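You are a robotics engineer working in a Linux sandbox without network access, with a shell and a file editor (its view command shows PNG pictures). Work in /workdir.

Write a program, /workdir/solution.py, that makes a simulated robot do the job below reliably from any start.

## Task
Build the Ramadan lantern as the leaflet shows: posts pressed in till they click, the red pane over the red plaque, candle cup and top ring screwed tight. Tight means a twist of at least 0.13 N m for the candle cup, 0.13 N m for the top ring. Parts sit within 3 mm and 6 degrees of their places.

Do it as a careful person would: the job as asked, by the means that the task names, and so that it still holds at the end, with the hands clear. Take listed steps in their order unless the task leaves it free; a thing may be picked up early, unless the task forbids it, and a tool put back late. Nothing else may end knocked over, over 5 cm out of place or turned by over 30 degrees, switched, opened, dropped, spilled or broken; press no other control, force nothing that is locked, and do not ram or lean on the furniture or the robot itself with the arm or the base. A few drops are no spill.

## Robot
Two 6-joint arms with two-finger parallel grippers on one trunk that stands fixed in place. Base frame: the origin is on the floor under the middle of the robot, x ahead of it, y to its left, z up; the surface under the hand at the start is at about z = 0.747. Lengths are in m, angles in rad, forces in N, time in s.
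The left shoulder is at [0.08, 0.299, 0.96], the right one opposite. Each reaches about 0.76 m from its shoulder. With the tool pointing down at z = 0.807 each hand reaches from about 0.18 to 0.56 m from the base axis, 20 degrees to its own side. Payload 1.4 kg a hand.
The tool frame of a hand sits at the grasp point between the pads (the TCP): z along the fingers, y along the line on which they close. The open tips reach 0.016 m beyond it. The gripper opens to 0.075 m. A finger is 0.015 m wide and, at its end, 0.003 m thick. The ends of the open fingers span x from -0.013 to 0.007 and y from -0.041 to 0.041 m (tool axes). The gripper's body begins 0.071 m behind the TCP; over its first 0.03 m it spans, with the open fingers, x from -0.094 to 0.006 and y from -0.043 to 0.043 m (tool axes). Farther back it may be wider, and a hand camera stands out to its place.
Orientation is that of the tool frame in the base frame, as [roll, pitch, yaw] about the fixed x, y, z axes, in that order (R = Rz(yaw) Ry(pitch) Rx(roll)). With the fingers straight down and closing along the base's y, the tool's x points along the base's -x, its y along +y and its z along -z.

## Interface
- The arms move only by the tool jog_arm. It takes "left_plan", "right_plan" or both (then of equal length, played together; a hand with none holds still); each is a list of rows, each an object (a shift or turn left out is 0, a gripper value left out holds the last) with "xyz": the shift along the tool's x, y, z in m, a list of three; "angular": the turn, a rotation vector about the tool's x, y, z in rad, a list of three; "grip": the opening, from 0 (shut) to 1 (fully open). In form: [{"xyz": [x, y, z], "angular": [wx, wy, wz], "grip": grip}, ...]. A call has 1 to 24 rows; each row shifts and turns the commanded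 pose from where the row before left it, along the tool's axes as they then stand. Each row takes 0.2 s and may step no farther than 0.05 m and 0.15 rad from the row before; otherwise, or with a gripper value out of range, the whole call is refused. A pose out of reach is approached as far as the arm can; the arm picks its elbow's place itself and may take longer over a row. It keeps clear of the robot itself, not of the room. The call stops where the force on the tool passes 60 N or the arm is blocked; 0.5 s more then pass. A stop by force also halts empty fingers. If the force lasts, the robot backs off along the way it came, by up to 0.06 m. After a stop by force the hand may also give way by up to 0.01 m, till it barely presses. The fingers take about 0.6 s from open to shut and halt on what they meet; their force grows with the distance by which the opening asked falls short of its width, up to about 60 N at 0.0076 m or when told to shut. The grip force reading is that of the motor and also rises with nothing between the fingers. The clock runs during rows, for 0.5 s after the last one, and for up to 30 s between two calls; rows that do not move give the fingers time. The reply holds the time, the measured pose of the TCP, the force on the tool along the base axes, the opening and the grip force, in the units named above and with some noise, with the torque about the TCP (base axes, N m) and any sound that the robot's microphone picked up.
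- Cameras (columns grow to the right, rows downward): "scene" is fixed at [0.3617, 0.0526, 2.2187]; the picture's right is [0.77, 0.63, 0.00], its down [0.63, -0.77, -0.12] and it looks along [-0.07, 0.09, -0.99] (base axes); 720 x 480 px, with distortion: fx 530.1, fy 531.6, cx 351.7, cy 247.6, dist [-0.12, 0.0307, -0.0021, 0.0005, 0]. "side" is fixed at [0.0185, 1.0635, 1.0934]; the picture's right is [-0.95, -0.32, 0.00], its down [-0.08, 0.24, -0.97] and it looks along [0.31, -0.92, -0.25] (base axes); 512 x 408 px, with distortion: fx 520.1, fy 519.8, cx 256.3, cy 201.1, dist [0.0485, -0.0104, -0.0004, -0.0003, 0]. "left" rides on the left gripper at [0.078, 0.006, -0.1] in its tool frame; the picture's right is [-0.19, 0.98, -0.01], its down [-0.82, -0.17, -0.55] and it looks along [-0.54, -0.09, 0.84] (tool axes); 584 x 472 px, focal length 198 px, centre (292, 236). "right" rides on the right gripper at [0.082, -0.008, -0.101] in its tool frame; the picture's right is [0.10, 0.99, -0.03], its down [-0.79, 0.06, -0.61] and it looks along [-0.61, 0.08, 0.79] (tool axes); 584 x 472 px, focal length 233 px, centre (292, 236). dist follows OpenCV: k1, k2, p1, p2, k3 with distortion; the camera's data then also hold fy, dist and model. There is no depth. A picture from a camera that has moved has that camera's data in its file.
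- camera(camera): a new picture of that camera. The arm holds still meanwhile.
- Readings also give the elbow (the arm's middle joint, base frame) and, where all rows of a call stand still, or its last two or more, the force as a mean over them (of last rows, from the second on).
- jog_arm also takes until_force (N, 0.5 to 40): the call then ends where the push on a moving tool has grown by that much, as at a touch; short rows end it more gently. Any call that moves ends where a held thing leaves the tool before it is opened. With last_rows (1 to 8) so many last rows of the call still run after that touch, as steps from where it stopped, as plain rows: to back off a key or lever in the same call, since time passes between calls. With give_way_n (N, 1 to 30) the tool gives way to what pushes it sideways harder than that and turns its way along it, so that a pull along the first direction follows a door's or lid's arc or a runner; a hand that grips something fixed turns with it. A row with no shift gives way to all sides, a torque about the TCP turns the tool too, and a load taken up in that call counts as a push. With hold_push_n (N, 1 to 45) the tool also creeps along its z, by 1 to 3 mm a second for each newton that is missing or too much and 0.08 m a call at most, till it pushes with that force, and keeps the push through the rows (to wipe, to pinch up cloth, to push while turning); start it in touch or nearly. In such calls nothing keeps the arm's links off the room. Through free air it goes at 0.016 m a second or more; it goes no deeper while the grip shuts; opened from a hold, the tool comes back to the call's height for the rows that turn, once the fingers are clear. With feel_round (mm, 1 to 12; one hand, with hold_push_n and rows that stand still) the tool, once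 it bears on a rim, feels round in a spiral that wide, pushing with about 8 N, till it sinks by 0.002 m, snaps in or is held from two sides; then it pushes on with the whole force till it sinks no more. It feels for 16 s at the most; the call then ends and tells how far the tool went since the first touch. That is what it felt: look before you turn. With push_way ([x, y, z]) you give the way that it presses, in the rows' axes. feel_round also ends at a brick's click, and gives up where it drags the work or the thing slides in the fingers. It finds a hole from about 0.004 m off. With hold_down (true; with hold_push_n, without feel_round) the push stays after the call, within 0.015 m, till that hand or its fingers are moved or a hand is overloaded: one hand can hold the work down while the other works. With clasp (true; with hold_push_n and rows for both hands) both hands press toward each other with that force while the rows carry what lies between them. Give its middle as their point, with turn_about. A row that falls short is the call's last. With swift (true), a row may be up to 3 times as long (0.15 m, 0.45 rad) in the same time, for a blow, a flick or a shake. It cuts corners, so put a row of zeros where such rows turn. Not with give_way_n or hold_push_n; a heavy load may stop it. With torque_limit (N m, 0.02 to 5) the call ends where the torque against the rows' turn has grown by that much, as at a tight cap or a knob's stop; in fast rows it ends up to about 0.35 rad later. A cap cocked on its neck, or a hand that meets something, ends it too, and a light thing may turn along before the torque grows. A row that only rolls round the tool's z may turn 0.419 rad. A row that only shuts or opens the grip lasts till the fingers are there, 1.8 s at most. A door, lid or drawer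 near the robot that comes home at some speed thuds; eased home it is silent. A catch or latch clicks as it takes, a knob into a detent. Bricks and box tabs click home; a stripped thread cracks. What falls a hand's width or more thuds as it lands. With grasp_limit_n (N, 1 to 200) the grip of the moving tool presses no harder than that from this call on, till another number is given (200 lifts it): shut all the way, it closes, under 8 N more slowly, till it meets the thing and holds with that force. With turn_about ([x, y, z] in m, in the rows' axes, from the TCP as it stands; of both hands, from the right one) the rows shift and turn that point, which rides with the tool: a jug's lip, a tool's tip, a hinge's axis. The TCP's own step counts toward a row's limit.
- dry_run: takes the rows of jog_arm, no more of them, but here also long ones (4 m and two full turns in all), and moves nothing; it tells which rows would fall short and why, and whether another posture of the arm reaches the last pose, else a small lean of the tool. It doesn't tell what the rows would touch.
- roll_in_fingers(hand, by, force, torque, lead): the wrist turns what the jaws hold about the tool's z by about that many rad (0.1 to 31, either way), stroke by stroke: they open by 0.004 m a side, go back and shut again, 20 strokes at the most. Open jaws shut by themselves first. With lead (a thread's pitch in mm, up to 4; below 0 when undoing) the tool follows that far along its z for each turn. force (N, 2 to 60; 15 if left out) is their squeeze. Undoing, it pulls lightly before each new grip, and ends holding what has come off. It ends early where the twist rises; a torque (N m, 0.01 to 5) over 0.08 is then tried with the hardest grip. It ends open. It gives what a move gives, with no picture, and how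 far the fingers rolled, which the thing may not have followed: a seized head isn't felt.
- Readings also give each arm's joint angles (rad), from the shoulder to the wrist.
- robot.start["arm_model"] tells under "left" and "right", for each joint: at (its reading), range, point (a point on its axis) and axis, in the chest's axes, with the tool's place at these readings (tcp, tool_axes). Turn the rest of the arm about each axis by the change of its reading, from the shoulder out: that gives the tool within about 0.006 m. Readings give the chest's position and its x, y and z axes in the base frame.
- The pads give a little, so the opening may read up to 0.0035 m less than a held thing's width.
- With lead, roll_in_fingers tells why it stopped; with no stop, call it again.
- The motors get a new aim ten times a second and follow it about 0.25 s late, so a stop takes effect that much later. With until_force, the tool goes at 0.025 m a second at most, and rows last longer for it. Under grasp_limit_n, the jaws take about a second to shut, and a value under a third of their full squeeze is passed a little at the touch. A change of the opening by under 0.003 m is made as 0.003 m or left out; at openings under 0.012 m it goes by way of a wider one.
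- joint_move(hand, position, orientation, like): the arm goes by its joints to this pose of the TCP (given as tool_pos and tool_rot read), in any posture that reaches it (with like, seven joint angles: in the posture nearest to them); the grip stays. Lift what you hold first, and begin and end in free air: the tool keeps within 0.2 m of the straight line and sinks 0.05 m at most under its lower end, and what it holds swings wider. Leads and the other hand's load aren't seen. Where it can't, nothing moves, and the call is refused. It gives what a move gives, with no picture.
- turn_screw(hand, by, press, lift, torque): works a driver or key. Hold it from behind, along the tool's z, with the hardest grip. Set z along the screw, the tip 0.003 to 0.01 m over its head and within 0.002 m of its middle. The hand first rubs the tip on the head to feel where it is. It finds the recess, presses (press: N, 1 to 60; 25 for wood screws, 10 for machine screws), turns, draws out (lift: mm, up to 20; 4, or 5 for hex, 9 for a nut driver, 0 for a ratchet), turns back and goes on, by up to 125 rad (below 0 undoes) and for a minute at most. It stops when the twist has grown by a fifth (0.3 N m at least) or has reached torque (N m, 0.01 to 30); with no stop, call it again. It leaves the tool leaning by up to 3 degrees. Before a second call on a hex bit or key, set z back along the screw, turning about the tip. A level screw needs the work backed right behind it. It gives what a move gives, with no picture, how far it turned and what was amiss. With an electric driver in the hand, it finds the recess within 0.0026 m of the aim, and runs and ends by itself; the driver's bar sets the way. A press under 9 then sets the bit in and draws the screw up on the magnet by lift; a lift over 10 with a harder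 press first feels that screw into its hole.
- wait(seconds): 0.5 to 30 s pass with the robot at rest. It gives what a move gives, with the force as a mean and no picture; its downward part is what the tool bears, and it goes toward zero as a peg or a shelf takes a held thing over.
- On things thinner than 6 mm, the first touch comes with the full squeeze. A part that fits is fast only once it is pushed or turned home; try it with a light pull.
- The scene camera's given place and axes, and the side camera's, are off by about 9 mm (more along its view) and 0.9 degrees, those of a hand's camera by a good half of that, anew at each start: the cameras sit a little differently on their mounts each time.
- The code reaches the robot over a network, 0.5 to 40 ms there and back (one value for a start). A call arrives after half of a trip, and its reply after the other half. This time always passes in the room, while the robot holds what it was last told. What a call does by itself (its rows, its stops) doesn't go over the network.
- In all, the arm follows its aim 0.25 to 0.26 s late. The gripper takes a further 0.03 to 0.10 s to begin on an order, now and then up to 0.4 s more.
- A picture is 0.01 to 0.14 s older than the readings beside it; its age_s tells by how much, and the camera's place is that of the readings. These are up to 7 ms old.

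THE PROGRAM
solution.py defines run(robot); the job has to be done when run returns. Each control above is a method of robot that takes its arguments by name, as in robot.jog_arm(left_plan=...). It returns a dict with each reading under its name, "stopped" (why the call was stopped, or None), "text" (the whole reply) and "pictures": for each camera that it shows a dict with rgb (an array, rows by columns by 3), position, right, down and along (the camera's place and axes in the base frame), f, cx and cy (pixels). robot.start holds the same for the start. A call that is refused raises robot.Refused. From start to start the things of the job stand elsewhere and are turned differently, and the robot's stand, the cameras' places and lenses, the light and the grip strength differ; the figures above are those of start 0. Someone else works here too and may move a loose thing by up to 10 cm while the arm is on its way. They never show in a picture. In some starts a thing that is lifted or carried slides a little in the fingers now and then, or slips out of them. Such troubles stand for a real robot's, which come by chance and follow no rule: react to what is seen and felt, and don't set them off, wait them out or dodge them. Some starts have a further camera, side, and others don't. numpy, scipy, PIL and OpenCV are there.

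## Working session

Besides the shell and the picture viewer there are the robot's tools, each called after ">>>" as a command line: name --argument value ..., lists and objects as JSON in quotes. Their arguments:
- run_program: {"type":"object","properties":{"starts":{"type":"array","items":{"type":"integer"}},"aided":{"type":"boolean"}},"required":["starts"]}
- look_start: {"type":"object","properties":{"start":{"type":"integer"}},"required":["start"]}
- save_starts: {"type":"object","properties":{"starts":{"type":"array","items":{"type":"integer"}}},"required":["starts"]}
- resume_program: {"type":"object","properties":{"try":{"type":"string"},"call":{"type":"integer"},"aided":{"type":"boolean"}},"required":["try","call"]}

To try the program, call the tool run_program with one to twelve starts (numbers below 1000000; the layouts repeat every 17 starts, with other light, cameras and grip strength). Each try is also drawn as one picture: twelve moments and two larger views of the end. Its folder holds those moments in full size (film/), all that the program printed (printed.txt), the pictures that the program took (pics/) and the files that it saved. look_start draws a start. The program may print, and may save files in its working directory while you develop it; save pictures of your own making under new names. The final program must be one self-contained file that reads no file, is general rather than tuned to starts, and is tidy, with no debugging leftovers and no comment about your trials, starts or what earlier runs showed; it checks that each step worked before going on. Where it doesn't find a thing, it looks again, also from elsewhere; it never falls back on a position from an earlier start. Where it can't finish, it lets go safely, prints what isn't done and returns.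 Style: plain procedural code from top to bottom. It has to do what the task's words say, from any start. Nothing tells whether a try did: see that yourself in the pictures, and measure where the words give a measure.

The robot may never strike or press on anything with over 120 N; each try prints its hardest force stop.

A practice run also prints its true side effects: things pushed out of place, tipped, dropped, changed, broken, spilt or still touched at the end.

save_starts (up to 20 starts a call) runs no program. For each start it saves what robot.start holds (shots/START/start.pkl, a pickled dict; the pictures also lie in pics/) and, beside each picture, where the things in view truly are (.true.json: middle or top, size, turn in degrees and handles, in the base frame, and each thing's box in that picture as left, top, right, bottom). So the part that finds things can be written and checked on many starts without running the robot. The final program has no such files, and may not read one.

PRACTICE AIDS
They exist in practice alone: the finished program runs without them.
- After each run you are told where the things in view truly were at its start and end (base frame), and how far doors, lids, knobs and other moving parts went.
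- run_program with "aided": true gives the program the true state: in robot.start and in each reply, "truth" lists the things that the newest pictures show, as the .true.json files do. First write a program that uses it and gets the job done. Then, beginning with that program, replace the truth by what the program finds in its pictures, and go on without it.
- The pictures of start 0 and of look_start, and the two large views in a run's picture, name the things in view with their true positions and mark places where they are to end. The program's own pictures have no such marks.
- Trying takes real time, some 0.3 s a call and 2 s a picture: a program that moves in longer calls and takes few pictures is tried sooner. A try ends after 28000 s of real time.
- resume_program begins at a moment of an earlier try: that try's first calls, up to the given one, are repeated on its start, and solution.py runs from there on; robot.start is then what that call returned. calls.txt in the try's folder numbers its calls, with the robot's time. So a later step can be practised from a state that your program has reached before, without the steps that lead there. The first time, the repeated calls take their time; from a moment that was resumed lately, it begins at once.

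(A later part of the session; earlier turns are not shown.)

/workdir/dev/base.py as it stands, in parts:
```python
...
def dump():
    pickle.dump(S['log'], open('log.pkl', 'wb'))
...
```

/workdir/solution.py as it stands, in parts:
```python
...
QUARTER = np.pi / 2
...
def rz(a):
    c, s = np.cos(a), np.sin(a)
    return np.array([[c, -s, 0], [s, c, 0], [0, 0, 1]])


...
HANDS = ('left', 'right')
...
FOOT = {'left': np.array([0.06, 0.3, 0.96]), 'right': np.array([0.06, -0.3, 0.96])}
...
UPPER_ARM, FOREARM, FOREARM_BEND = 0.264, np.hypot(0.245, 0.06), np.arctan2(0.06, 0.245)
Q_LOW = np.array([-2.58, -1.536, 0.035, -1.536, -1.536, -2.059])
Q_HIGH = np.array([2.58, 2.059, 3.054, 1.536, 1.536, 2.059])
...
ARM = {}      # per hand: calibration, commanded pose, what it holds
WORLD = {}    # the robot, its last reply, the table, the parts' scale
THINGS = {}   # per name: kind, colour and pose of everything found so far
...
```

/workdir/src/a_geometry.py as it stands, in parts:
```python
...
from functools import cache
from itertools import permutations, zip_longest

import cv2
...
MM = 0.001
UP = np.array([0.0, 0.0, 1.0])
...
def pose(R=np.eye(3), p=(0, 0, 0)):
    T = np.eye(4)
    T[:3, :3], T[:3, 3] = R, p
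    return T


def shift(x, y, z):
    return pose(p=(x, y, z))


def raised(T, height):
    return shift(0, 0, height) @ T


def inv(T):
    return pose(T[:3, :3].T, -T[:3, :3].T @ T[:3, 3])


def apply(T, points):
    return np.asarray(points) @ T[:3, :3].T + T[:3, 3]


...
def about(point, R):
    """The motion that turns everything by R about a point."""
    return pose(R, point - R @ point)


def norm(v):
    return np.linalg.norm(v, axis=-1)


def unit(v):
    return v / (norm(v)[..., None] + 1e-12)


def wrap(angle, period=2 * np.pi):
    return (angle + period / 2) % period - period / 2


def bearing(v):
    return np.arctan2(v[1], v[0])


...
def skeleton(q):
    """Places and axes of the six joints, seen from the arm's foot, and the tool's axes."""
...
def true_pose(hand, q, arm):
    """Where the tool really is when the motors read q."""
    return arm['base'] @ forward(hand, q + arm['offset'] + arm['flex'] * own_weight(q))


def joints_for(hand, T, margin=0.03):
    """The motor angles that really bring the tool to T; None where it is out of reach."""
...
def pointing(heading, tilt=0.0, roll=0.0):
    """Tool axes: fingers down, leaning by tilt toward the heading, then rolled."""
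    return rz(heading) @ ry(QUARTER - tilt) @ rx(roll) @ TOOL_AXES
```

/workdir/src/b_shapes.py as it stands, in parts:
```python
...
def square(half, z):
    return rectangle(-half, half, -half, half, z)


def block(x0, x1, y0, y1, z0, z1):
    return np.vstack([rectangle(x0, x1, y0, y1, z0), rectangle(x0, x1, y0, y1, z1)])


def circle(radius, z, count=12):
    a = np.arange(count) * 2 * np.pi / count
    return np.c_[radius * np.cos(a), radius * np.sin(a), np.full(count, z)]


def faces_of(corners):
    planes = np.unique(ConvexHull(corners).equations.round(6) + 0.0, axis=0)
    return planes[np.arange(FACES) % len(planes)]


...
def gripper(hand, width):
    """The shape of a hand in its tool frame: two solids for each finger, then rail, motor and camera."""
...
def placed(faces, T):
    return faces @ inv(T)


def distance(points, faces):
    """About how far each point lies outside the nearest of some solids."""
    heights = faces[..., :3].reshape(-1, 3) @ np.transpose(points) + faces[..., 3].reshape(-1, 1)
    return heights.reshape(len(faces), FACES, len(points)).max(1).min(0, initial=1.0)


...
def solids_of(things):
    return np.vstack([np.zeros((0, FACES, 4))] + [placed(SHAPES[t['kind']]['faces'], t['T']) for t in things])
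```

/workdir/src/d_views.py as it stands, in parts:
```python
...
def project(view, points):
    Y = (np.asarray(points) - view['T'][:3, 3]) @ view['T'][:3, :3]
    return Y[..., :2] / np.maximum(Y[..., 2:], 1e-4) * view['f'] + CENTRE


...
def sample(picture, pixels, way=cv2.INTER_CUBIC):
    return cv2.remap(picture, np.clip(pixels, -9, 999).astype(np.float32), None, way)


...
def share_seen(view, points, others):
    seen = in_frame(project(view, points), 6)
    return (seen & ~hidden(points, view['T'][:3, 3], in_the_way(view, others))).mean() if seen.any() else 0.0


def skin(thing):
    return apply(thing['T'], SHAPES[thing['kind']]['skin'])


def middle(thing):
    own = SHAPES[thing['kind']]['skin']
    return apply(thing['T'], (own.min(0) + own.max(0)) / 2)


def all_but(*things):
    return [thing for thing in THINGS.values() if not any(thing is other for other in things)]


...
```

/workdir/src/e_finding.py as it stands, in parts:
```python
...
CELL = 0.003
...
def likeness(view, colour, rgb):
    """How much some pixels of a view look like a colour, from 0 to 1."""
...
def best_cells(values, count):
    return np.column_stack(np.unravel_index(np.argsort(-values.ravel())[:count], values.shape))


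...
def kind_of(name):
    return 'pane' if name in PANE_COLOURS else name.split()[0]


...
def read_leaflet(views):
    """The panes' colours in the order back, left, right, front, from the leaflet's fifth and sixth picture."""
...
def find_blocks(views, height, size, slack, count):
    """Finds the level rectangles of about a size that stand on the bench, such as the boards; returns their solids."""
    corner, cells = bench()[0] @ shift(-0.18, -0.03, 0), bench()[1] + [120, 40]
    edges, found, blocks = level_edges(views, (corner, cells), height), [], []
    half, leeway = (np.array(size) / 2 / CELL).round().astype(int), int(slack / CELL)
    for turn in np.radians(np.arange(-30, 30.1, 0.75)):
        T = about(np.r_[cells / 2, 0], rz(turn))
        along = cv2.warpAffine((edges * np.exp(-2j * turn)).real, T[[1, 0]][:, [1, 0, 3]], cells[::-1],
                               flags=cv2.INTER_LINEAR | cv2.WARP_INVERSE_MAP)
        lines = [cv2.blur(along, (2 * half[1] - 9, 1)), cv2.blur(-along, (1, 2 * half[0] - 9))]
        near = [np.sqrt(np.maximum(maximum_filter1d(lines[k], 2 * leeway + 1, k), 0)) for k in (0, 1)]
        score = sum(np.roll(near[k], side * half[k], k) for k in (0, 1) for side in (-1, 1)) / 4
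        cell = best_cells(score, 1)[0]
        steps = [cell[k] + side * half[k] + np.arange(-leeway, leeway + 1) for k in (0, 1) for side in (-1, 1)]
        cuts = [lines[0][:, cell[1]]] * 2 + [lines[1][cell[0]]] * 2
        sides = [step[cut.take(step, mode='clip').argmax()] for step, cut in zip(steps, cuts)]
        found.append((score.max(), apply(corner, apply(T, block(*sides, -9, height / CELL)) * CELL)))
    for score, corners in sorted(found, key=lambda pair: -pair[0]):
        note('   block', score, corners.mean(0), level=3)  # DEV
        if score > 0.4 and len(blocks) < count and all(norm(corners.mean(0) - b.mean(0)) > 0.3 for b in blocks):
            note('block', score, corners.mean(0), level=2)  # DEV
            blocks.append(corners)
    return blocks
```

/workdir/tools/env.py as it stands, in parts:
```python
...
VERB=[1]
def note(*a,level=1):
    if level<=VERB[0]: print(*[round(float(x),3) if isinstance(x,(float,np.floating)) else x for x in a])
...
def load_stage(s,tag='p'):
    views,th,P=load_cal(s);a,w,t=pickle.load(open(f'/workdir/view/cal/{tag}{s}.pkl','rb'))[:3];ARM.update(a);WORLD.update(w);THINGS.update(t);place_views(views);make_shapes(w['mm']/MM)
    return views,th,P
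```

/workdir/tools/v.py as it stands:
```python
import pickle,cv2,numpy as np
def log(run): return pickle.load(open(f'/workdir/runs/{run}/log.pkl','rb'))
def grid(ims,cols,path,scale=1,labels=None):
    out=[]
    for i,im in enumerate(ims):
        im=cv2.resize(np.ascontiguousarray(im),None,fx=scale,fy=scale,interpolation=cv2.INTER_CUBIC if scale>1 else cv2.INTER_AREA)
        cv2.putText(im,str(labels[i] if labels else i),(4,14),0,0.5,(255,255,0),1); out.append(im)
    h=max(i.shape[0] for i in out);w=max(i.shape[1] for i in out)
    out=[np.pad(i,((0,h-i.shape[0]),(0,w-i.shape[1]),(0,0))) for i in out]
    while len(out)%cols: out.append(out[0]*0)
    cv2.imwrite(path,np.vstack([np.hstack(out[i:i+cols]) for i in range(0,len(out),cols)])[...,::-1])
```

View /workdir/view/a.png

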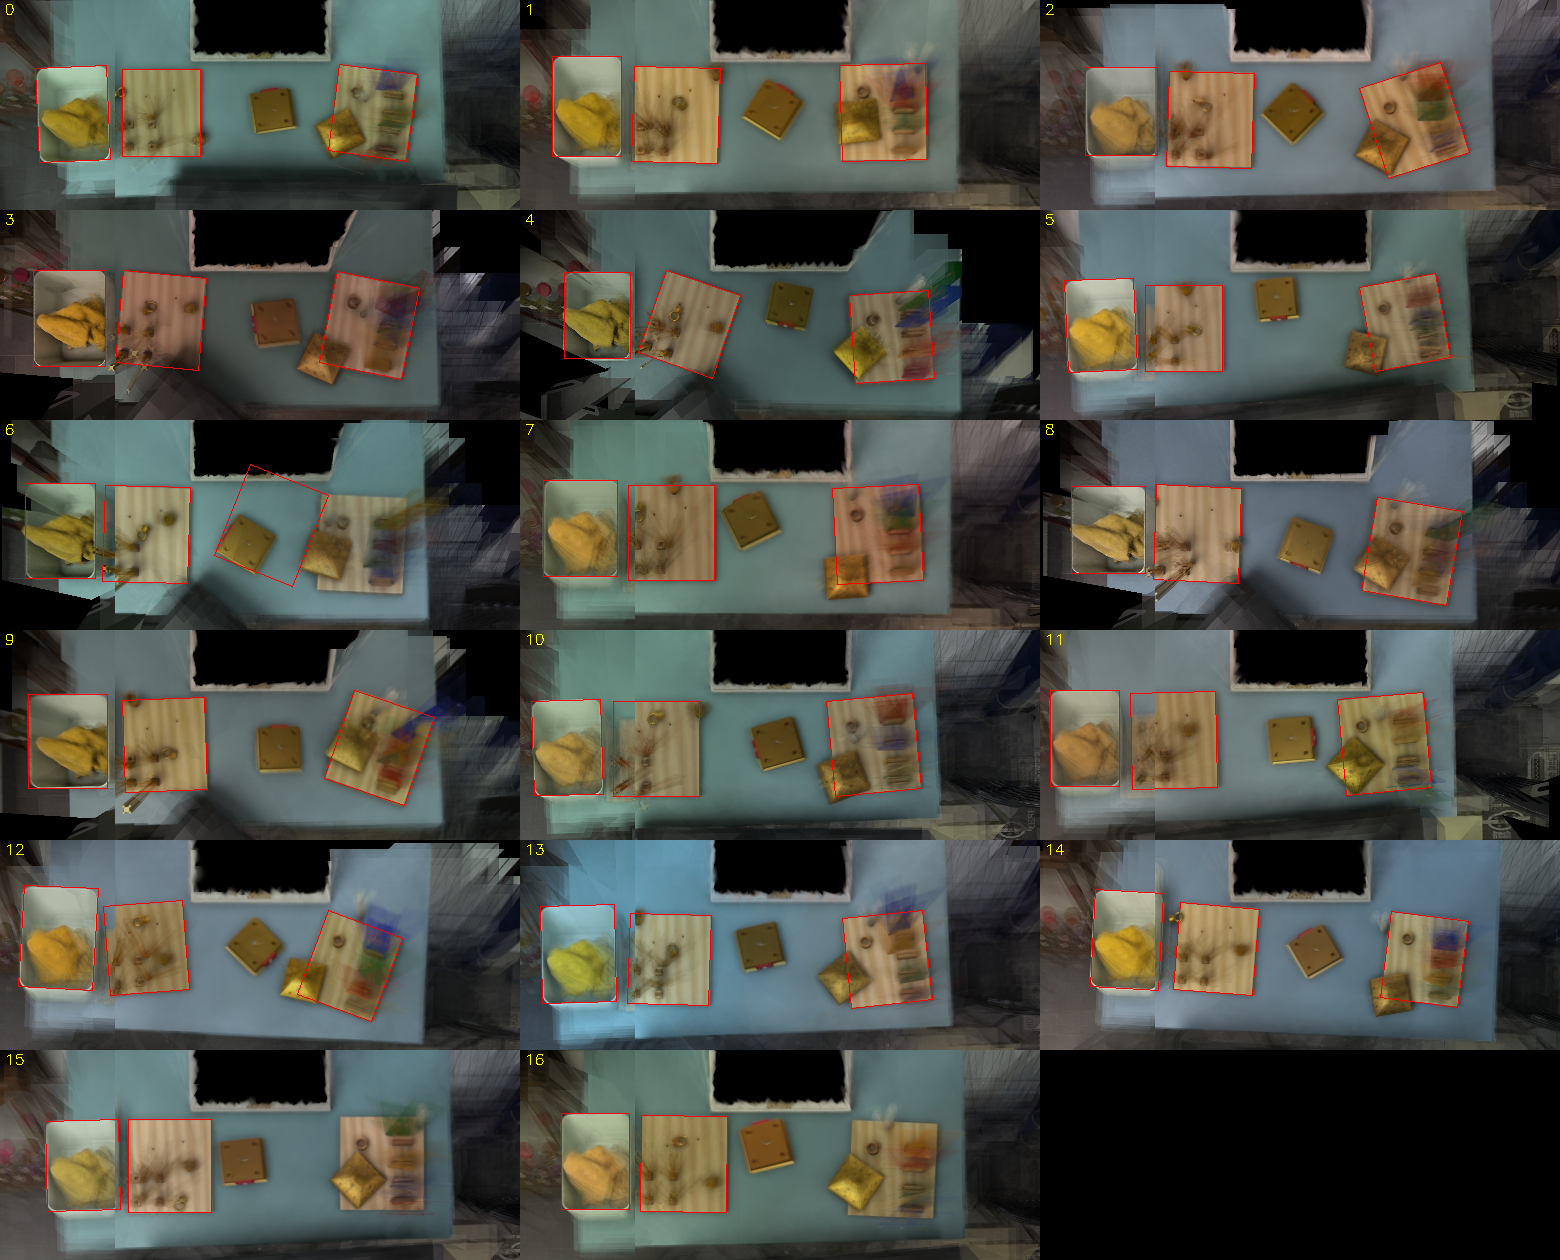

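```bash
cd /workdir && python3 - <<'E'
s=open('src/e_finding.py').read()
a=s.index("        cell = best_cells(score, 1)[0]\n        steps");b=s.index("    for score, corners in sorted(found")
s=s[:a]+'''        for cell in best_cells(score * (score == maximum_filter1d(score.max(1), 150)[:, None]), count):
            steps = [cell[k] + side * half[k] + np.arange(-leeway, leeway + 1) for k in (0, 1) for side in (-1, 1)]
            cuts = [lines[0][:, cell[1]]] * 2 + [lines[1][cell[0]]] * 2
            sides = [step[cut.take(step, mode='clip').argmax()] for step, cut in zip(steps, cuts)]
            found.append((score[tuple(cell)], apply(corner, apply(T, block(*sides, -9, height / CELL)) * CELL)))
'''+s[b:]
s=s.replace("        note('   block', score, corners.mean(0), level=3)  # DEV\n","").replace("if score > 0.4 and len(blocks)","if score > 0.48 and len(blocks)")
s+='''def turn_to_plaque(views):
    """Turns the plinth's frame so that the red plaque lies on its -y side; tells whether one side is clearly red."""
    plinth, mm, reds = THINGS['plinth'], WORLD['mm'], []
    for k in range(4):
        spots = apply(plinth['T'] @ pose(rz(k * QUARTER)), np.linspace([-18, -66, 14], [18, -66, 14], 9) * mm)
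        seen = [likeness(view, 'red', sample(view['rgb'], project(view, spots)[None])).mean() for view in views
                if share_seen(view, spots, THINGS.values()) > 0.8]
        reds.append(sum(seen) / (len(seen) + 1))
    plinth['T'] = plinth['T'] @ pose(rz(np.argmax(reds) * QUARTER))
    note('plaque', np.array(reds))  # DEV
    return max(reds) > 0.1 + 1.5 * sorted(reds)[2]


'''
open('src/e_finding.py','w').write(s)
E
cat > src/f_planning.py <<'E'
# ---------------------------------------------------------------- keeping clear

SHELF = block(-0.3, 0.16, -0.44, 0.44, 0.6, 0.86)
BALL = unit(np.vstack([np.eye(3), -np.eye(3), block(-1, 1, -1, 1, -1, 1)]))
LINK_RADIUS = 0.042
OPEN = 0.075
TUCKED = [np.array([0, -0.1, 1.45, 1.3, 0, 0]), np.array([0, -0.6, 1.7, 1.2, 0, 0]), np.array([0, 0.1, 1.0, 1.1, 0, 0])]
PARKED = {'left': TUCKED[0] + [0.9, 0, 0, 0, 0, 0], 'right': TUCKED[0] - [0.7, 0, 0, 0, 0, 0]}


def links(hand, q):
    """Points along an arm, from its shoulder to its wrist."""
    places = apply(ARM[hand]['base'], FOOT[hand] + skeleton(q + ARM[hand]['offset'])[0])
    return np.vstack([np.linspace(places[1], places[2], 5), np.linspace(places[2], places[3], 5)[1:], places[4]])


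def arm_solids(hand, q, width):
    balls = [np.c_[BALL, -BALL @ centre - LINK_RADIUS] for centre in links(hand, q)]
    return np.vstack([placed(gripper(hand, width)['faces'], true_pose(hand, q, ARM[hand])), balls])


def obstacles(things, arms=()):
    """What to keep clear of: the furniture, some things and, with room to spare, some arms' solids."""
    return {'faces': np.vstack([WORLD['furniture'], solids_of(things)] + [faces - [0, 0, 0, 0.025] for faces in arms]),
            'skin': np.vstack([np.zeros((0, 3))] + [skin(thing) for thing in things])}


def gap_to(room, points, faces):
    """The gap between a body, given by its skin and its solids, and the obstacles or the table."""
    centre = points.mean(0)
    reach = norm(points - centre).max() + 0.04
    near_faces = room['faces'][(room['faces'] @ np.r_[centre, 1]).max(1) < reach]
    near_skin = room['skin'][norm(room['skin'] - centre) < reach]
    return min(distance(points, near_faces).min(), distance(near_skin, faces).min(initial=0.04),
               points[:, 2].min() - WORLD['table'])


def clearance(hand, q, width, room, load=None, slack=0.0):
    """The smallest gap round an arm and its load. The fingertips count as farther off by the slack."""
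    T, shape = true_pose(hand, q, ARM[hand]), gripper(hand, width)
    faces = placed(shape['faces'], T)
    gaps = [gap_to(room, apply(T, shape['fingers']), faces[[0, 2]]) + slack,
            gap_to(room, apply(T, shape['body']), np.delete(faces, [0, 2], 0)),
            distance(links(hand, q)[3:], room['faces']).min() - LINK_RADIUS]
    if load:
        carried = {'kind': load['kind'], 'T': T @ load['hold']}
        gaps.append(gap_to(room, skin(carried), solids_of([carried])))
    return min(gaps)


def effort(hand, a, b):
    """About how far the hand travels between two postures, its turn counted in."""
    return norm((b - a) * [0.45, 0.45, 0.4, 0.3, 0.25, 0.15])


def route(hand, start, goal, width, room, load):
    """Postures that lead from one to another with nothing in the way, or None."""
    gap = cache(lambda *q: clearance(hand, np.array(q), width, room, load))

    def clear(a, b):
        for q in np.linspace(a, b, int(effort(hand, a, b) / 0.02) + 2):
            wanted = min(0.028, *(gap(*end) - 0.002 + 0.1 * effort(hand, q, end) for end in (start, goal)))
            if gap(*q) < wanted:
                return False
        return True

    def lifted(q, tucked, share):
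        return q + share * (tucked - q) * [0, 1, 1, 1, 1, 0]

    rng, shares = np.random.default_rng(0), (0, 0.25, 0.55, 1)
    ways = [[start, lifted(start, tucked, a), lifted(goal, tucked, b), goal]
            for tucked in TUCKED for a in shares for b in shares]
    ways.sort(key=lambda way: sum(effort(hand, a, b) for a, b in zip(way, way[1:])))
    for _ in range(150):
        tucked = TUCKED[rng.integers(len(TUCKED))]
        asides = [np.clip(lifted(q, tucked, rng.uniform(0, 0.6)) + rng.normal(0, 0.2, 6), Q_LOW + 0.1, Q_HIGH - 0.1)
                  for q in (start, goal)]
        ways.append([start, asides[0], lifted(asides[0], tucked, 1), lifted(asides[1], tucked, 1), asides[1], goal])
    return next((way[1:] for way in ways if all(b[2] > FOREARM_BEND + 0.2 and clear(a, b) for a, b in zip(way, way[1:]))), None)


# ---------------------------------------------------------------- choosing grasps and viewpoints

# Per kind, in mm: the height at which the pads take it, its width there, and how deep it goes into its seat.
GRIP = {'cup': (23, 32, STUD), 'candle': (44, 22, CUP_TOP - CUP_FLOOR), 'post': (POST_TOP - 15, 16, PEG),
        'pane': (PANE_TOP - 7, 3, PANE_TOP + 1), 'roof': (62, 42, SKIRT), 'ring': (6, 22, STUD)}
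PAD = 0.009
TILTS = np.radians([15, 0, 25, -15, 35, -30, 45, 52, 60, 67, 75, -45, -60, -70, -80, 90, -90, 104])


def grasp(point, heading, tilt):
    """The tool's pose with the middle of its pads at a point."""
    return pose(pointing(heading, tilt), point) @ shift(0, 0, -PAD)


def grasps(thing):
    """The ways to take a thing with the jaws level: their tilt, and the tool's pose in the thing's frame."""
    kind, up, mm = thing['kind'], thing['T'][2, :3], WORLD['mm']
    if kind in ('post', 'pane'):
        headings = np.arange(0, 6.2, 2 * np.pi / SYMMETRY[kind])
    else:
        headings = bearing(up) + np.arange(24) * np.pi / 12
    ways = [(tilt, grasp(rz(heading) @ [-back, 0, GRIP[kind][0] + 0.15 * back] * mm, heading, tilt))
            for tilt in TILTS for heading in headings for back in ((0, 12) if kind == 'pane' and tilt > 0.7 else (0,))]
    return [(tilt, G) for tilt, G in ways if abs(up @ G[:3, 1]) < 0.3 and up @ G[:3, 2] < -0.2]


def opening_for(kind, spare=0.016):
    return GRIP[kind][1] * WORLD['mm'] + (min(spare, 0.012) if kind == 'pane' else spare)


def strain(q):
    """How near a posture is to the joints' limits and to a straight elbow."""
    return np.square(np.maximum(1 - np.r_[q - Q_LOW, Q_HIGH - q, (q[2] - FOREARM_BEND - 0.2) / 2] / 0.25, 0)).sum()


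def cost_of(hand, T, heights, width=None, room=None):
    """What it costs to hold the tool at some heights over a pose: None where it can't, more where it is tight."""
    postures = [joints_for(hand, raised(T, height)) for height in heights]
    if any(q is None for q in postures):
        return None
    gap = min(clearance(hand, q, width, room, slack=0.006) for q in postures) if room else 1
    return None if gap < 0.006 else max(map(strain, postures)) + 2 * max(0, 1 - (gap - 0.006) / 0.012) ** 2


def pick_options(thing):
    """The grasps that can be reached, cheapest first: cost, hand and grasp."""
    room, options = obstacles(all_but(thing)), []
    for hand in HANDS:
        for tilt, G in grasps(thing):
            cost = cost_of(hand, thing['T'] @ G, (0, 0.035), opening_for(thing['kind']), room)
            if cost is not None:
                options.append((cost + (tilt - 0.25) ** 2, hand, G))
    return sorted(options, key=lambda option: option[0])


def place_option(kind, hand, G, seat, room=None):
    """The cheapest of the like poses of a part in its seat, for one grasp: cost and pose."""
    count, depth, best = SYMMETRY[kind] if kind in ('post', 'pane', 'roof') else 24, GRIP[kind][2] * WORLD['mm'], (np.inf, None)
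    for T in [seat @ pose(rz(2 * np.pi * k / count)) for k in range(count)]:
        cost = cost_of(hand, T @ G, (0, depth + 0.02))
        if cost is not None:
            twist = 0.1 * joints_for(hand, T @ G)[5] ** 2
            if room and cost + twist < best[0]:
                cost = cost_of(hand, T @ G, (0, depth + 0.02), opening_for(kind, 0.01), room)
            if cost is not None and cost + twist < best[0]:
                best = (cost + twist, T)
    return best


def transfer(kind, options, seat, room=None):
    """The cheapest way to take a part and put it into its seat: cost, hand and grasp."""
    best = (np.inf, None, None)
    for cost, hand, G in options:
        if cost < best[0]:
            best = min(best, (cost + place_option(kind, hand, G, seat, room)[0], hand, G), key=lambda way: way[0])
    return best


def stroke_option(hand, point, sweep, room=None):
    """The cheapest way to turn something clockwise about the upright through a point: cost, tilt, first heading."""
    best = (np.inf, None, None)
    for tilt in TILTS[[0, 1, 2, 4]]:
        for first in bearing(point - apply(ARM[hand]['base'], FOOT[hand])) + sweep / 2 + np.array([0, -0.25, 0.25]):
            costs = [cost_of(hand, grasp(point, heading, tilt), (0.008,), 0.045, room)
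                     for heading in np.linspace(first + 0.1, first - sweep - 0.1, 7)]
            if None not in costs:
                best = min(best, (max(costs) + (tilt - 0.25) ** 2, tilt, first))
    return best


def viewpoints(hand, points, others, arms=()):
    """Postures from which a hand's camera sees some points: worth, posture and the direction of its view."""
    target, room, found = points.mean(0), obstacles(THINGS.values(), arms), []
    ahead = bearing(target - FOOT[hand])
    for heading, tilt, roll in product(ahead + np.array([-1, -0.5, 0, 0.5, 1]), (0, 0.45, 0.85, 1.25), (-1.5, 0, 1.5)):
        for away in (0.08, 0.12, 0.16, 0.21, 0.27, 0.35):
            T = pose(pointing(heading, tilt, roll), target) @ shift(-0.02, 0, -away)
            q = joints_for(hand, T, 0.1)
            if q is not None and clearance(hand, q, OPEN, room) > 0.03:
                view = {'hand': hand, 'T': T @ ARM[hand]['mount'], 'f': ARM[hand]['f'], 'width': OPEN,
                        'hands': np.vstack([WORLD['furniture'] + [0, 0, 0, 0.004], *arms])}
                way = target - view['T'][:3, 3]
                found.append((share_seen(view, points, others) ** 2 / norm(way), q, unit(way)))
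                break
    return found


E
cat > tools/t3.py <<'E'
exec(open('/workdir/tools/env.py').read())
for s in map(int,sys.argv[1:]):
    views,th,P=load_stage(s,'d');mm=WORLD['mm']
    B=find_blocks(views,BOARD*mm,(250*mm,280*mm),0.003,2)+find_blocks(views,0.085,(0.22,0.286),0.016,1)
    WORLD['furniture']=np.array([faces_of(c) for c in B+[SHELF]])
    for v in views: ARM[v['hand']]['f']=v['f']
    VERB[0]=0;ok=turn_to_plaque(views)
    W=pickle.load(open(f'view/cal/d{s}.pkl','rb'))[3];pickle.dump((ARM,WORLD,THINGS,W),open(f'view/cal/d{s}.pkl','wb'))
    out=[];t=time.time()
    for n,thing in THINGS.items():
        if n in('leaflet','plinth'): continue
        o=pick_options(thing)
        out.append(f"{n[:2]} {len(o)}"+(f":{o[0][0]:.1f}{o[0][1][0]}{np.degrees(np.arctan2(-o[0][2][2,0],-o[0][2][2,2])):.0f}" if o else ' NONE'))
    print(s,len(B),ok,round(np.degrees(wrap(bearing((W@THINGS['plinth']['T'])[:3,0])-np.radians(th['plinth'][0]['yaw'])))),round(time.time()-t),' '.join(out),flush=True)
E
(python3 tools/t3.py 0 2 4 6 8 10 12 14 16 & python3 tools/t3.py 1 3 5 7 9 11 13 15; wait) 2>&1 | sort -n
```

```text
0 3 True 0 3 ro 162:0.0l15 po 20:0.0l15 po 16:0.0l15 po 19:0.0l15 po 24:0.0l15 cu 61:0.0l15 ri 1:2.7l75 re 22:0.0r15 gr 25:0.2r15 bl 32:0.0r15 ye 23:0.3r15 ca 70:0.0r15
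1 3 True 0 3 ro 170:0.0r15 po 14:0.0l15 po 20:0.0l15 po 25:0.0l15 po 16:0.0l15 cu 87:0.0l15 ri 3:3.1l104 re 23:0.0r15 gr 24:0.0r15 bl 17:0.0r15 ye 29:0.0r15 ca 53:0.0r25
2 3 True 0 3 ro 169:0.0r15 po 24:0.0l15 po 22:0.0l15 po 25:0.0l15 po 22:0.0l15 cu 29:0.0l25 ri 6:2.6l67 re 23:0.0r15 gr 21:0.0r15 bl 19:0.3r0 ye 9:0.1r15 ca 60:0.0r15
3 3 True 0 3 ro 210:0.0l15 po 20:0.0l15 po 14:0.0l15 po 19:0.0l15 po 16:0.0l15 cu 96:0.0l15 ri 2:2.8l75 re 4:0.9l67 gr 10:0.4l45 bl 10:0.3l45 ye 3:0.1l35 ca 21:0.1l35
4 3 True 0 3 ro 106:0.0l25 po 24:0.0l15 po 14:0.0l15 po 21:0.0l15 po 14:0.0l15 cu 89:0.0l15 ri 0 NONE re 8:0.4l45 gr 4:1.0l67 bl 6:0.6l60 ye 1:0.7l45 ca 0 NONE
5 3 True 0 3 ro 103:0.0r15 po 27:0.0l15 po 20:0.0l15 po 20:0.0l15 po 24:0.0l15 cu 84:0.0l15 ri 5:2.0l67 re 22:0.0r15 gr 14:0.8r15 bl 17:0.8r15 ye 18:0.0r15 ca 85:0.0r15
6 3 True 0 3 ro 155:0.0l15 po 17:0.0l15 po 20:0.0l15 po 22:0.1l15 po 14:0.0l15 cu 93:0.0l15 ri 0 NONE re 10:0.3l45 gr 6:0.1l25 bl 11:0.1l25 ye 4:0.3l45 ca 93:0.0l15
7 3 True 0 3 ro 209:0.0l15 po 24:0.0l15 po 20:0.0l15 po 26:0.0l15 po 20:0.0l15 cu 36:0.0l25 ri 0 NONE re 24:0.0r15 gr 22:0.0r15 bl 18:0.0r15 ye 19:0.0r15 ca 73:0.0r25
8 3 True 0 3 ro 159:0.0l15 po 23:0.0l15 po 15:0.2l15 po 19:0.0l15 po 22:0.0l15 cu 78:0.0l15 ri 0 NONE re 5:0.4l35 gr 9:0.4l52 bl 3:0.1l35 ye 12:0.0l25 ca 33:0.1l35
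9 3 True 0 2 ro 87:0.0l25 po 24:0.0l15 po 20:0.0l15 po 14:0.0l15 po 18:0.0l15 cu 60:0.0l15 ri 0 NONE re 9:0.2l35 gr 5:0.5l45 bl 0 NONE ye 2:2.0l52 ca 11:0.3l45
10 3 True 0 3 ro 129:0.0r15 po 24:0.0l15 po 17:0.0l15 po 24:0.0l15 po 19:0.0l15 cu 103:0.0l15 ri 8:2.5l75 re 20:0.0r15 gr 14:0.6r15 bl 20:0.0r15 ye 11:0.2r0 ca 86:0.0r15
11 3 True 0 4 ro 106:0.0r15 po 18:0.0l15 po 24:0.0l15 po 26:0.0l15 po 17:0.0l15 cu 91:0.0l15 ri 0 NONE re 11:0.0r15 gr 17:0.0r15 bl 16:0.0r15 ye 17:0.0r15 ca 74:0.0r15
12 3 True 0 3 ro 164:0.0r15 po 24:0.0l15 po 24:0.0l15 po 25:0.0l15 po 20:0.0l15 cu 31:0.1l0 ri 5:2.5l75 re 22:0.0r15 gr 21:0.0r15 bl 11:0.3r25 ye 20:0.0r15 ca 15:0.1r35
13 3 True 0 3 ro 195:0.0r15 po 26:0.0l15 po 19:0.0l15 po 23:0.0l15 po 16:0.0l15 cu 43:0.0l15 ri 2:3.0l90 re 25:0.0r15 gr 21:0.0r15 bl 17:0.0r15 ye 16:0.0r15 ca 54:0.0r15
14 3 True 0 4 ro 144:0.0r15 po 26:0.0l15 po 22:0.0l15 po 24:0.0l15 po 18:0.0l15 cu 98:0.0l15 ri 1:2.6l75 re 20:0.0r15 gr 17:0.0r15 bl 22:0.0r15 ye 18:0.0r15 ca 104:0.0r15
15 3 True 0 4 ro 151:0.0r15 po 23:0.0l15 po 24:0.0l15 po 16:0.0l15 po 13:0.1l0 cu 76:0.0l15 ri 0 NONE re 18:0.0r15 gr 22:0.0r15 bl 15:0.0r15 ye 19:0.0r15 ca 59:0.0r15
16 3 True 0 3 ro 180:0.0r15 po 17:0.0l15 po 24:0.0l15 po 20:0.0l15 po 26:0.0l15 cu 101:0.0l15 ri 0 NONE re 22:0.0r15 gr 23:0.0r15 bl 18:0.0r15 ye 20:0.0r15 ca 93:0.0r15
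```

```bash
cd /workdir && cat > tools/t4.py <<'E'
exec(open('/workdir/tools/env.py').read())
for s,n in ((4,'candle'),(9,'blue'),(9,'yellow'),(4,'yellow'),(4,'green')):
    views,th,P=load_stage(s,'d');t=THINGS[n];hand='left';d=middle(t)-FOOT[hand]
    print(s,n,'r',norm(d[:2]).round(3),'bearing',np.degrees(bearing(d)).round(),'yaw',np.degrees(bearing(t['T'][:3,0])).round(),{o['name']:(rz(-bearing(d))@(middle(o)-middle(t)))[:2]*1000//1 for o in all_but(t) if norm(middle(o)-middle(t))<0.17})
    for tilt,G in grasps(t):
        qs=[joints_for(hand,raised(t['T']@G,h),-0.15) for h in (0,0.035)]
        if all(q is not None for q in qs):
            gaps={o['name']:round(1000*clearance(hand,qs[0],opening_for(t['kind']),obstacles([o]))) for o in all_but(t)};k=min(gaps,key=gaps.get)
            print('  ',round(np.degrees(tilt)),round(np.degrees(wrap(bearing((t['T']@G)[:3,2])-bearing(d)))),G[0,3].round(3),qs[0],k,gaps[k])
E
python3 tools/t4.py
```

```text
4 candle r 0.692 bearing -6.0 yaw -37.0 {'green': array([ 13., -40.]), 'blue': array([-22., -77.]), 'yellow': array([ -62., -157.])}
   52 -12 -0.007 [-0.07  1.37  0.49  0.42 -0.2   0.12] green -8
   52 3 -0.006 [-0.12  1.34  0.57  0.37  0.05 -0.08] green -8
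   60 -27 -0.008 [-0.    1.32  0.7   0.2  -0.49  0.27] green -1
   60 -12 -0.007 [-0.06  1.22  0.91  0.02 -0.22  0.09] green -4
   60 3 -0.006 [-0.12  1.2   0.95 -0.02  0.05 -0.07] green -5
   60 18 -0.005 [-0.18  1.25  0.85  0.08  0.33 -0.24] roof -11
   67 -42 -0.008 [ 0.06  1.5   0.39  0.31 -0.81  0.42] leaflet 2
   67 -27 -0.008 [ 0.01  1.25  0.93 -0.1  -0.54  0.22] green 0
   67 -12 -0.008 [-0.05  1.18  1.1  -0.26 -0.24  0.07] green -3
   67 3 -0.007 [-0.12  1.16  1.14 -0.28  0.06 -0.06] roof -9
   67 18 -0.005 [-0.19  1.2   1.04 -0.2   0.36 -0.2 ] roof -12
   67 33 -0.004 [-0.24  1.32  0.78  0.03  0.64 -0.37] blue -11
   75 -42 -0.009 [ 0.08  1.4   0.73 -0.11 -0.87  0.29] leaflet -18
   75 -27 -0.009 [ 0.02  1.25  1.08 -0.41 -0.58  0.14] leaflet -17
   75 -12 -0.008 [-0.05  1.18  1.23 -0.54 -0.26  0.04] leaflet -17
   75 3 -0.007 [-0.12  1.17  1.26 -0.56  0.07 -0.06] leaflet -17
   75 18 -0.006 [-0.2   1.2   1.18 -0.49  0.39 -0.15] leaflet -19
   75 33 -0.004 [-0.26  1.3   0.96 -0.29  0.7  -0.27] leaflet -19
9 blue r 0.653 bearing -21.0 yaw 98.0 {'roof': array([-144.,   52.]), 'red': array([-103.,  -99.]), 'green': array([-70., -46.]), 'yellow': array([-47., -38.]), 'candle': array([-35., 107.])}
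9 yellow r 0.608 bearing -24.0 yaw 102.0 {'roof': array([-103.,   83.]), 'red': array([-53., -64.]), 'green': array([-24.,  -9.]), 'blue': array([43., 40.]), 'candle': array([  2., 145.])}
   52 -54 0.007 [-0.24  1.16  0.62  0.86 -0.78  0.84] green 8
   52 -54 0.019 [-0.22  1.12  0.68  0.85 -0.79  0.87] green 10
   60 -54 0.008 [-0.21  1.06  0.9   0.57 -0.9   0.78] roof 3
   60 -54 0.02 [-0.19  1.03  0.94  0.58 -0.91  0.8 ] roof 7
   67 -54 0.008 [-0.19  1.02  1.08  0.3  -1.    0.68] roof 1
   67 -54 0.02 [-0.17  0.99  1.1   0.32 -1.01  0.71] roof 3
   75 -54 0.009 [-0.17  1.    1.24 -0.05 -1.1   0.51] roof -13
   75 -54 0.021 [-0.15  0.98  1.26 -0.03 -1.11  0.54] roof -7
   -45 -54 0.006 [-0.17  1.13  0.86  0.81 -0.71 -2.14] roof 4
4 yellow r 0.65 bearing -20.0 yaw -38.0 {'roof': array([-143.,   58.]), 'red': array([-10., -62.]), 'green': array([ 44., 131.]), 'blue': array([19., 87.]), 'candle': array([ 22., 167.])}
   45 -18 -0.006 [-0.3   1.18  0.62  0.63 -0.27  0.23] roof 20
   45 -18 -0.018 [-0.29  1.09  0.78  0.55 -0.27  0.24] roof 22
   52 -18 -0.007 [-0.28  1.03  0.98  0.29 -0.3   0.21] roof 3
   52 -18 -0.018 [-0.28  0.97  1.08  0.25 -0.31  0.21] roof 5
   60 -18 -0.008 [-0.27  0.95  1.23 -0.02 -0.34  0.17] roof -9
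   60 -18 -0.019 [-0.26  0.91  1.31 -0.05 -0.35  0.17] roof -7
   67 -18 -0.008 [-0.26  0.93  1.38 -0.28 -0.38  0.13] roof -7
   67 -18 -0.02 [-0.25  0.89  1.45 -0.31 -0.38  0.13] roof -8
   75 -18 -0.009 [-0.25  0.94  1.51 -0.56 -0.4   0.08] roof -16
   75 -18 -0.02 [-0.24  0.91  1.57 -0.59 -0.41  0.08] roof -15
4 green r 0.707 bearing -9.0 yaw -36.0 {'blue': array([-34., -39.]), 'yellow': array([ -69., -122.]), 'candle': array([-16.,  38.])}
   67 -27 -0.008 [-0.05  1.26  0.71  0.1  -0.54  0.22] blue 18
   67 -27 -0.02 [-0.04  1.19  0.84  0.04 -0.55  0.23] blue 17
   75 -27 -0.009 [-0.04  1.21  0.94 -0.24 -0.58  0.14] blue 18
   75 -27 -0.02 [-0.02  1.16  1.04 -0.28 -0.59  0.15] blue 17
```

```bash
cd /workdir && python3 - <<'E'
s=open('src/f_planning.py').read()
a=s.index('PAD = 0.009');b=s.index('def viewpoints')
s=s[:a]+'''PAD = 0.009
TILTS = np.radians([15, 0, 25, 35, -15, -30, 45, 52, 60, 67, 75, -45, -60, -70, -80, 82, 90, -90, 104])


def grasp(point, heading, tilt):
    """The tool's pose with the middle of its pads at a point."""
    return pose(pointing(heading, tilt), point) @ shift(0, 0, -PAD)


def grasps(thing, unusual):
    """Ways to take a thing: heading and tilt in its own frame, how far back along a pane's top, how far the jaws
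    stand askew, and how much wider than the thing they open."""
    kind, rng = thing['kind'], np.random.default_rng(0)
    sides = SYMMETRY[kind] if kind in ('post', 'pane') else 0
    if not unusual:
        headings = np.arange(sides) * 2 * np.pi / sides if sides else bearing(thing['T'][2]) + np.arange(24) * np.pi / 12
        return [(heading, tilt, 0, 0, 0.012 if kind == 'pane' else 0.016) for heading in headings for tilt in TILTS]
    ways = rng.uniform([0, -1.5, 0, -0.5, 0.009], [2 * np.pi, 1.8, 14, 0.5, 0.013], (3000, 5))
    if sides:
        ways[:, 0] -= wrap(ways[:, 0], 2 * np.pi / sides)
    return ways * [1, 1, kind == 'pane', kind == 'pane', 1]


def strain(q):
    """How near a posture is to the joints' limits and to a straight elbow."""
    return np.square(np.maximum(1 - np.r_[q - Q_LOW, Q_HIGH - q, (q[2] - FOREARM_BEND - 0.2) / 2] / 0.25, 0)).sum()


def cost_of(hand, T, heights, width=None, room=None, slack=0.004):
    """What it costs to hold the tool at some heights over a pose: endless where it can't, more where it is tight."""
    postures = []
    for height in heights:
        postures.append(joints_for(hand, raised(T, height)))
        if postures[-1] is None:
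            return np.inf
    gap = min(clearance(hand, q, width, room, slack=slack) for q in postures) if room else 1
    return np.inf if gap < 0.006 else max(map(strain, postures)) + 2 * max(0, 1 - (gap - 0.006) / 0.012) ** 2


def pick_options(thing, unusual=False):
    """The grasps that can be reached with level jaws, cheapest first."""
    kind, room, mm, options = thing['kind'], obstacles(all_but(thing)), WORLD['mm'], []
    lying = thing['T'][2, 2] < 0.7
    for heading, tilt, back, skew, spare in grasps(thing, unusual):
        point = rz(heading) @ [-back, 0, GRIP[kind][0] + 0.15 * back] * mm
        G = grasp(point, heading, tilt) @ shift(0, 0, -0.002 * lying)
        T, opening = thing['T'] @ about(point, rz(skew)) @ G, GRIP[kind][1] * mm + spare + 0.025 * abs(skew)
        for hand in HANDS if abs(T[2, 1]) < 0.2 and T[2, 2] < -0.2 else ():
            cost = cost_of(hand, T, (0, 0.035), opening, room, 0.014 if lying else 0.004)
            cost += 0.5 * (tilt - 0.25) ** 2 + 2 * abs(skew) + 0.01 * back + 60 * (0.016 - spare)
            if cost < np.inf:
                options.append({'cost': cost, 'hand': hand, 'at': inv(thing['T']) @ T, 'hold': inv(G), 'opening': opening})
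    if not unusual and min([option['cost'] for option in options], default=np.inf) > 1:
        options += pick_options(thing, True)
    return sorted(options, key=lambda option: option['cost'])


def place_option(kind, hand, hold, seat, room=None):
    """The cheapest of a held part's like poses in its seat: cost and pose."""
    count, best = SYMMETRY[kind] if kind in ('post', 'pane', 'roof') else 24, (np.inf, None)
    heights, opening = (0, GRIP[kind][2] * WORLD['mm'] + 0.02), GRIP[kind][1] * WORLD['mm'] + 0.01
    for T in [seat @ pose(rz(2 * np.pi * k / count)) for k in range(count)]:
        q = joints_for(hand, T @ inv(hold))
        if q is not None and strain(q) + 0.1 * q[5] ** 2 < best[0]:
            cost = cost_of(hand, T @ inv(hold), heights, opening, room, 0.008) + 0.1 * q[5] ** 2
            best = min(best, (cost, T), key=lambda pair: pair[0])
    return best


def transfer(kind, options, seat, room=None):
    """The cheapest of some grasps for taking a part and putting it into its seat: cost and grasp."""
    best = (np.inf, None)
    for option in options:
        if option['cost'] + 0.1 < best[0]:
            cost = option['cost'] + place_option(kind, option['hand'], option['hold'], seat, room)[0]
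            best = min(best, (cost, option), key=lambda pair: pair[0])
    return best


def foot(hand):
    return apply(ARM[hand]['base'], FOOT[hand])


def stroke_option(hand, point, sweep, room=None):
    """The cheapest way to turn something clockwise about the upright through a point: cost, tilt, first heading."""
    best = (np.inf, 0, 0)
    for tilt, aside in product(TILTS[:4], (0, -0.2, 0.2)):
        first, cost = bearing(point - foot(hand)) + sweep / 2 + aside, (tilt - 0.25) ** 2 + aside ** 2
        if cost < best[0]:
            headings = np.linspace(first + 0.15, first - sweep - 0.15, 7)
            cost += max(cost_of(hand, grasp(point, heading, tilt), (0.008,), 0.045, room) for heading in headings)
            best = min(best, (cost, tilt, first))
    return best


def seat_of(name, number=0):
    """Where a part belongs, in the plinth's frame; a post in the socket with the given number."""
    mm, kind = WORLD['mm'], kind_of(name)
    if kind == 'post':
        return pose(p=square(SOCKET, PLINTH_TOP - PEG)[number] * mm)
    if kind == 'pane':
        return pose(rz((2, 3, 1, 0)[WORLD['panes'].index(name)] * QUARTER)) @ shift(0, -SOCKET * mm, PLINTH_TOP * mm)
    roof = POST_TOP - PEG - SKIRT
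    return shift(0, 0, (PLINTH_TOP + {'cup': 0, 'candle': CUP_FLOOR, 'roof': roof, 'ring': roof + DOME_TOP}[kind]) * mm)


def building_spot():
    """A free pose for the plinth, turned clockwise from where it is, at which the hands can do all the rest."""
    plinth, spots, best = THINGS['plinth'], [], (np.inf, None)
    room = obstacles(all_but(plinth, THINGS['cup']))
    options = {name: pick_options(THINGS[name]) for name in (*PANE_COLOURS, 'post 1', 'roof', 'candle')}
    options = {name: found[:8] + found[8::len(found) // 8 + 1] for name, found in options.items() if found}
    for x, y in product(np.arange(-0.3, 0.31, 0.02), np.arange(-0.285, -0.08, 0.02)):
        spot = np.r_[apply(THINGS['leaflet']['T'], [x, y, 0])[:2], plinth['T'][2, 3]]
        way = np.linspace(plinth['T'][:3, 3], spot, 4)[1:, None] + circle(0.094, 0.008, 24) * WORLD['mm'] / MM
        tight = max(0, 0.012 - distance(way.reshape(-1, 3), room['faces']).min())
        crowded = max(0, 0.16 - distance([spot + 0.08 * UP], room['faces'])[0])
        far = {hand: norm((spot - foot(hand))[:2]) for hand in HANDS}
        stretch = sum(max(0, far[found[0]['hand']] - 0.42) ** 2 for found in options.values())
        cost = 200 * tight + 15 * crowded + 300 * (min(far.values()) - 0.35) ** 2 + 30 * stretch
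        spots.append((cost + 3 * norm(spot - plinth['T'][:3, 3]), *spot))
    for cost, *spot in sorted(spots)[:8]:
        loop = spot + seat_of('ring')[:3, 3] + LOOP_MIDDLE * WORLD['mm'] * UP
        cost += min(5, *(2 * stroke_option(hand, loop, np.pi)[0] for hand in HANDS))
        for turn in np.arange(8) * np.pi / 12 if cost < best[0] else ():
            T = pose(rz(-turn) @ plinth['T'][:3, :3], spot)
            costs = [min(9, transfer(kind_of(name), found, T @ seat_of(name))[0] - found[0]['cost'])
                     for name, found in options.items()]
            best = min(best, (cost + 0.1 * turn + sum(costs), T, costs), key=lambda pair: pair[0])
    note('spot', best[0], np.array(best[2]))  # DEV
    return best[1]


'''+s[b:]
s=s.replace("bearing(target - FOOT[hand])","bearing(target - foot(hand))")
open('src/f_planning.py','w').write(s)
s=open('src/a_geometry.py').read()
s=s.replace("import permutations, zip_longest\n","import permutations, product, zip_longest\n",1)
open('src/a_geometry.py','w').write(s)
E
cat > tools/t3.py <<'E'
exec(open('/workdir/tools/env.py').read())
VERB[0]=0
for s in map(int,sys.argv[1:]):
    views,th,P=load_stage(s,'d');mm=WORLD['mm'];WORLD['panes']=read_leaflet(views);pl=THINGS['plinth']
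    out=[];t=time.time()
    for n in ['cup','candle','post 1','post 2','post 3','post 4',*WORLD['panes'],'roof','ring']:
        if n=='candle':
            out.append('cupstroke %.1f'%min(stroke_option(h,pl['T'][:3,3]+0.043*UP,2.6,obstacles(all_but(THINGS['cup'])))[0] for h in HANDS))
            t0=time.time();T=building_spot();out.append(f"[{time.time()-t0:.0f}s move {norm((T-pl['T'])[:3,3])*1000:.0f} r {[round(1000*norm((T[:3,3]-foot(h))[:2])) for h in HANDS]}]");pl['T']=T;THINGS['cup']['T']=T@seat_of('cup')
        thing=THINGS[n];seat=pl['T']@seat_of(n,int(n[-1])-1 if 'post' in n else 0)
        c,o=transfer(thing['kind'],pick_options(thing),seat,obstacles(all_but(thing)));thing['T']=seat
        out.append(f"{n[:2]} "+(f"{c:.1f}{o['hand'][0]}{np.degrees(np.arctan2(-o['at'][2,0],-o['at'][2,2])):.0f}" if o else 'NONE'))
    out.append('stroke %.1f'%min(stroke_option(h,seat[:3,3]+0.03*UP,np.pi,obstacles(all_but(thing)))[0] for h in HANDS))
    print(s,round(time.time()-t),' '.join(out),flush=True)
E
(python3 tools/t3.py 0 2 4 6 8 10 12 14 16 & python3 tools/t3.py 1 3 5 7 9 11 13 15; wait) 2>&1 | sort -n
```

```text
0 9 cu 0.0l15 cupstroke 0.0 [5s move 40 r [319, 484]] ca 0.0r15 po 0.1l15 po 0.0l15 po 0.1l15 po 0.0l15 ye 0.8r25 gr 0.3r25 bl 0.7r35 re 0.3l25 ro 0.1l15 ri 1.5l67 stroke 0.1
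1 10 cu 0.0l15 cupstroke 0.0 [5s move 150 r [324, 477]] ca 0.0r25 po 0.1l15 po 0.0l15 po 0.0l15 po 0.0l15 gr 1.4l45 ye 0.3r25 bl 0.8r35 re 0.5r35 ro 0.0l25 ri 2.3l91 stroke 0.7
2 11 cu 0.1l25 cupstroke 0.0 [7s move 127 r [405, 431]] ca 0.0r15 po 0.1l15 po 0.0l15 po 0.0l15 po 0.0l15 gr 0.4r35 bl 1.1r15 ye 0.3r25 re 0.3r25 ro 0.0r15 ri 1.6l-60 stroke inf
3 8 cu 0.0l15 cupstroke 0.0 [4s move 74 r [334, 719]] ca 0.1l35 po 0.0l15 po 0.1l15 po 0.0l15 po 0.1l15 gr 1.3l45 bl 1.1l45 ye 0.4l35 re NONE ro 0.0l15 ri 1.3l75 stroke 0.2
4 11 cu 0.0l0 cupstroke 0.0 [6s move 105 r [348, 784]] ca 2.9l65 po 0.1l25 po 0.0l15 po 0.0l15 po 0.0l15 ye 1.7l45 gr NONE bl NONE re 1.6l45 ro 0.0l25 ri 1.8l-60 stroke 0.8
5 27 cu 0.1l15 cupstroke 0.0 [18s move 160 r [352, 436]] ca 0.0r15 po 0.0l15 po 0.0l15 po 0.0l15 po 0.0l15 gr 1.6r25 bl 0.3r25 ye 0.3r15 re 0.5r35 ro 0.0r15 ri 1.7l90 stroke 0.4
6 8 cu 0.0l15 cupstroke 0.0 [4s move 51 r [320, 790]] ca 0.0l15 po 0.1l15 po 0.0l15 po 0.1l25 po 0.0l15 bl 0.3l25 ye 1.2l45 gr 0.3l25 re 0.9l35 ro 0.0l15 ri 1.3l75 stroke 0.5
7 10 cu 0.1l25 cupstroke 0.0 [6s move 178 r [373, 459]] ca 0.0r25 po 0.1l15 po 0.0l15 po 0.1l15 po 0.0l15 bl 0.3r25 ye 0.3r25 gr 0.5r35 re 0.5r35 ro 0.0l15 ri 3.4l-70 stroke inf
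8 8 cu 0.0l15 cupstroke 0.0 [4s move 54 r [337, 771]] ca 0.1l35 po 0.0l15 po 0.1l15 po 0.0l15 po 0.1l15 bl 0.5l35 ye 0.3l25 gr 2.0l52 re 0.7l35 ro 0.0l15 ri NONE stroke inf
9 11 cu 0.0l15 cupstroke 0.0 [6s move 58 r [344, 759]] ca 0.1l45 po 0.0l15 po 0.0l15 po 0.0l15 po 0.0l15 ye 2.9l51 gr 1.0l45 bl 3.7l55 re 0.6l35 ro 0.0l25 ri 1.2l75 stroke inf
10 18 cu 0.0l15 cupstroke 0.0 [14s move 98 r [365, 430]] ca 0.0r15 po 0.0l15 po 0.1l15 po 0.0l15 po 0.0l15 ye 1.1r25 gr 0.3r25 bl 0.4r25 re 0.5r35 ro 0.1r15 ri 1.3l75 stroke inf
11 12 cu 0.0l15 cupstroke 0.0 [7s move 132 r [360, 418]] ca 0.0r15 po 0.1l15 po 0.0l15 po 0.1l15 po 0.0l15 ye 0.4r25 gr 0.5r35 bl 0.3r25 re 0.3r25 ro 0.0r15 ri 2.1r52 stroke inf
12 9 cu 0.3l52 cupstroke inf [5s move 180 r [369, 491]] ca 0.1r35 po 0.0l15 po 0.0l15 po 0.0l15 po 0.0l15 ye 0.5r35 gr 2.5r52 bl 0.8r35 re 0.3r25 ro 0.0r25 ri 1.4l82 stroke 0.7
13 9 cu 0.0l15 cupstroke 0.0 [6s move 145 r [355, 460]] ca 0.0r15 po 0.0l15 po 0.0l15 po 0.0l15 po 0.1l15 bl 0.5r35 gr 0.4r35 ye 0.3r25 re 0.3r25 ro 0.0r15 ri 1.7l90 stroke 0.5
14 12 cu 0.0l-0 cupstroke 0.0 [7s move 114 r [353, 440]] ca 0.0r15 po 0.0l15 po 0.0l15 po 0.0l15 po 0.0l15 gr 0.4r25 bl 0.3r15 ye 0.3r25 re 0.5r35 ro 0.0r15 ri 1.4l75 stroke 0.0
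15 10 cu 0.0l15 cupstroke 0.0 [6s move 132 r [347, 428]] ca 0.0r15 po 0.1l15 po 0.0l15 po 0.1l15 po 0.0l15 bl 0.3r25 ye 0.5r35 gr 0.3r15 re 0.3r15 ro 0.0r15 ri 1.3l82 stroke 0.5
16 10 cu 0.0l15 cupstroke 0.0 [5s move 188 r [334, 450]] ca 0.0r15 po 0.0l15 po 0.1l15 po 0.0l15 po 0.0l15 gr 0.3r25 bl 0.3r25 ye 0.5r35 re 0.4r35 ro 0.0r15 ri 1.9l60 stroke 0.7
```

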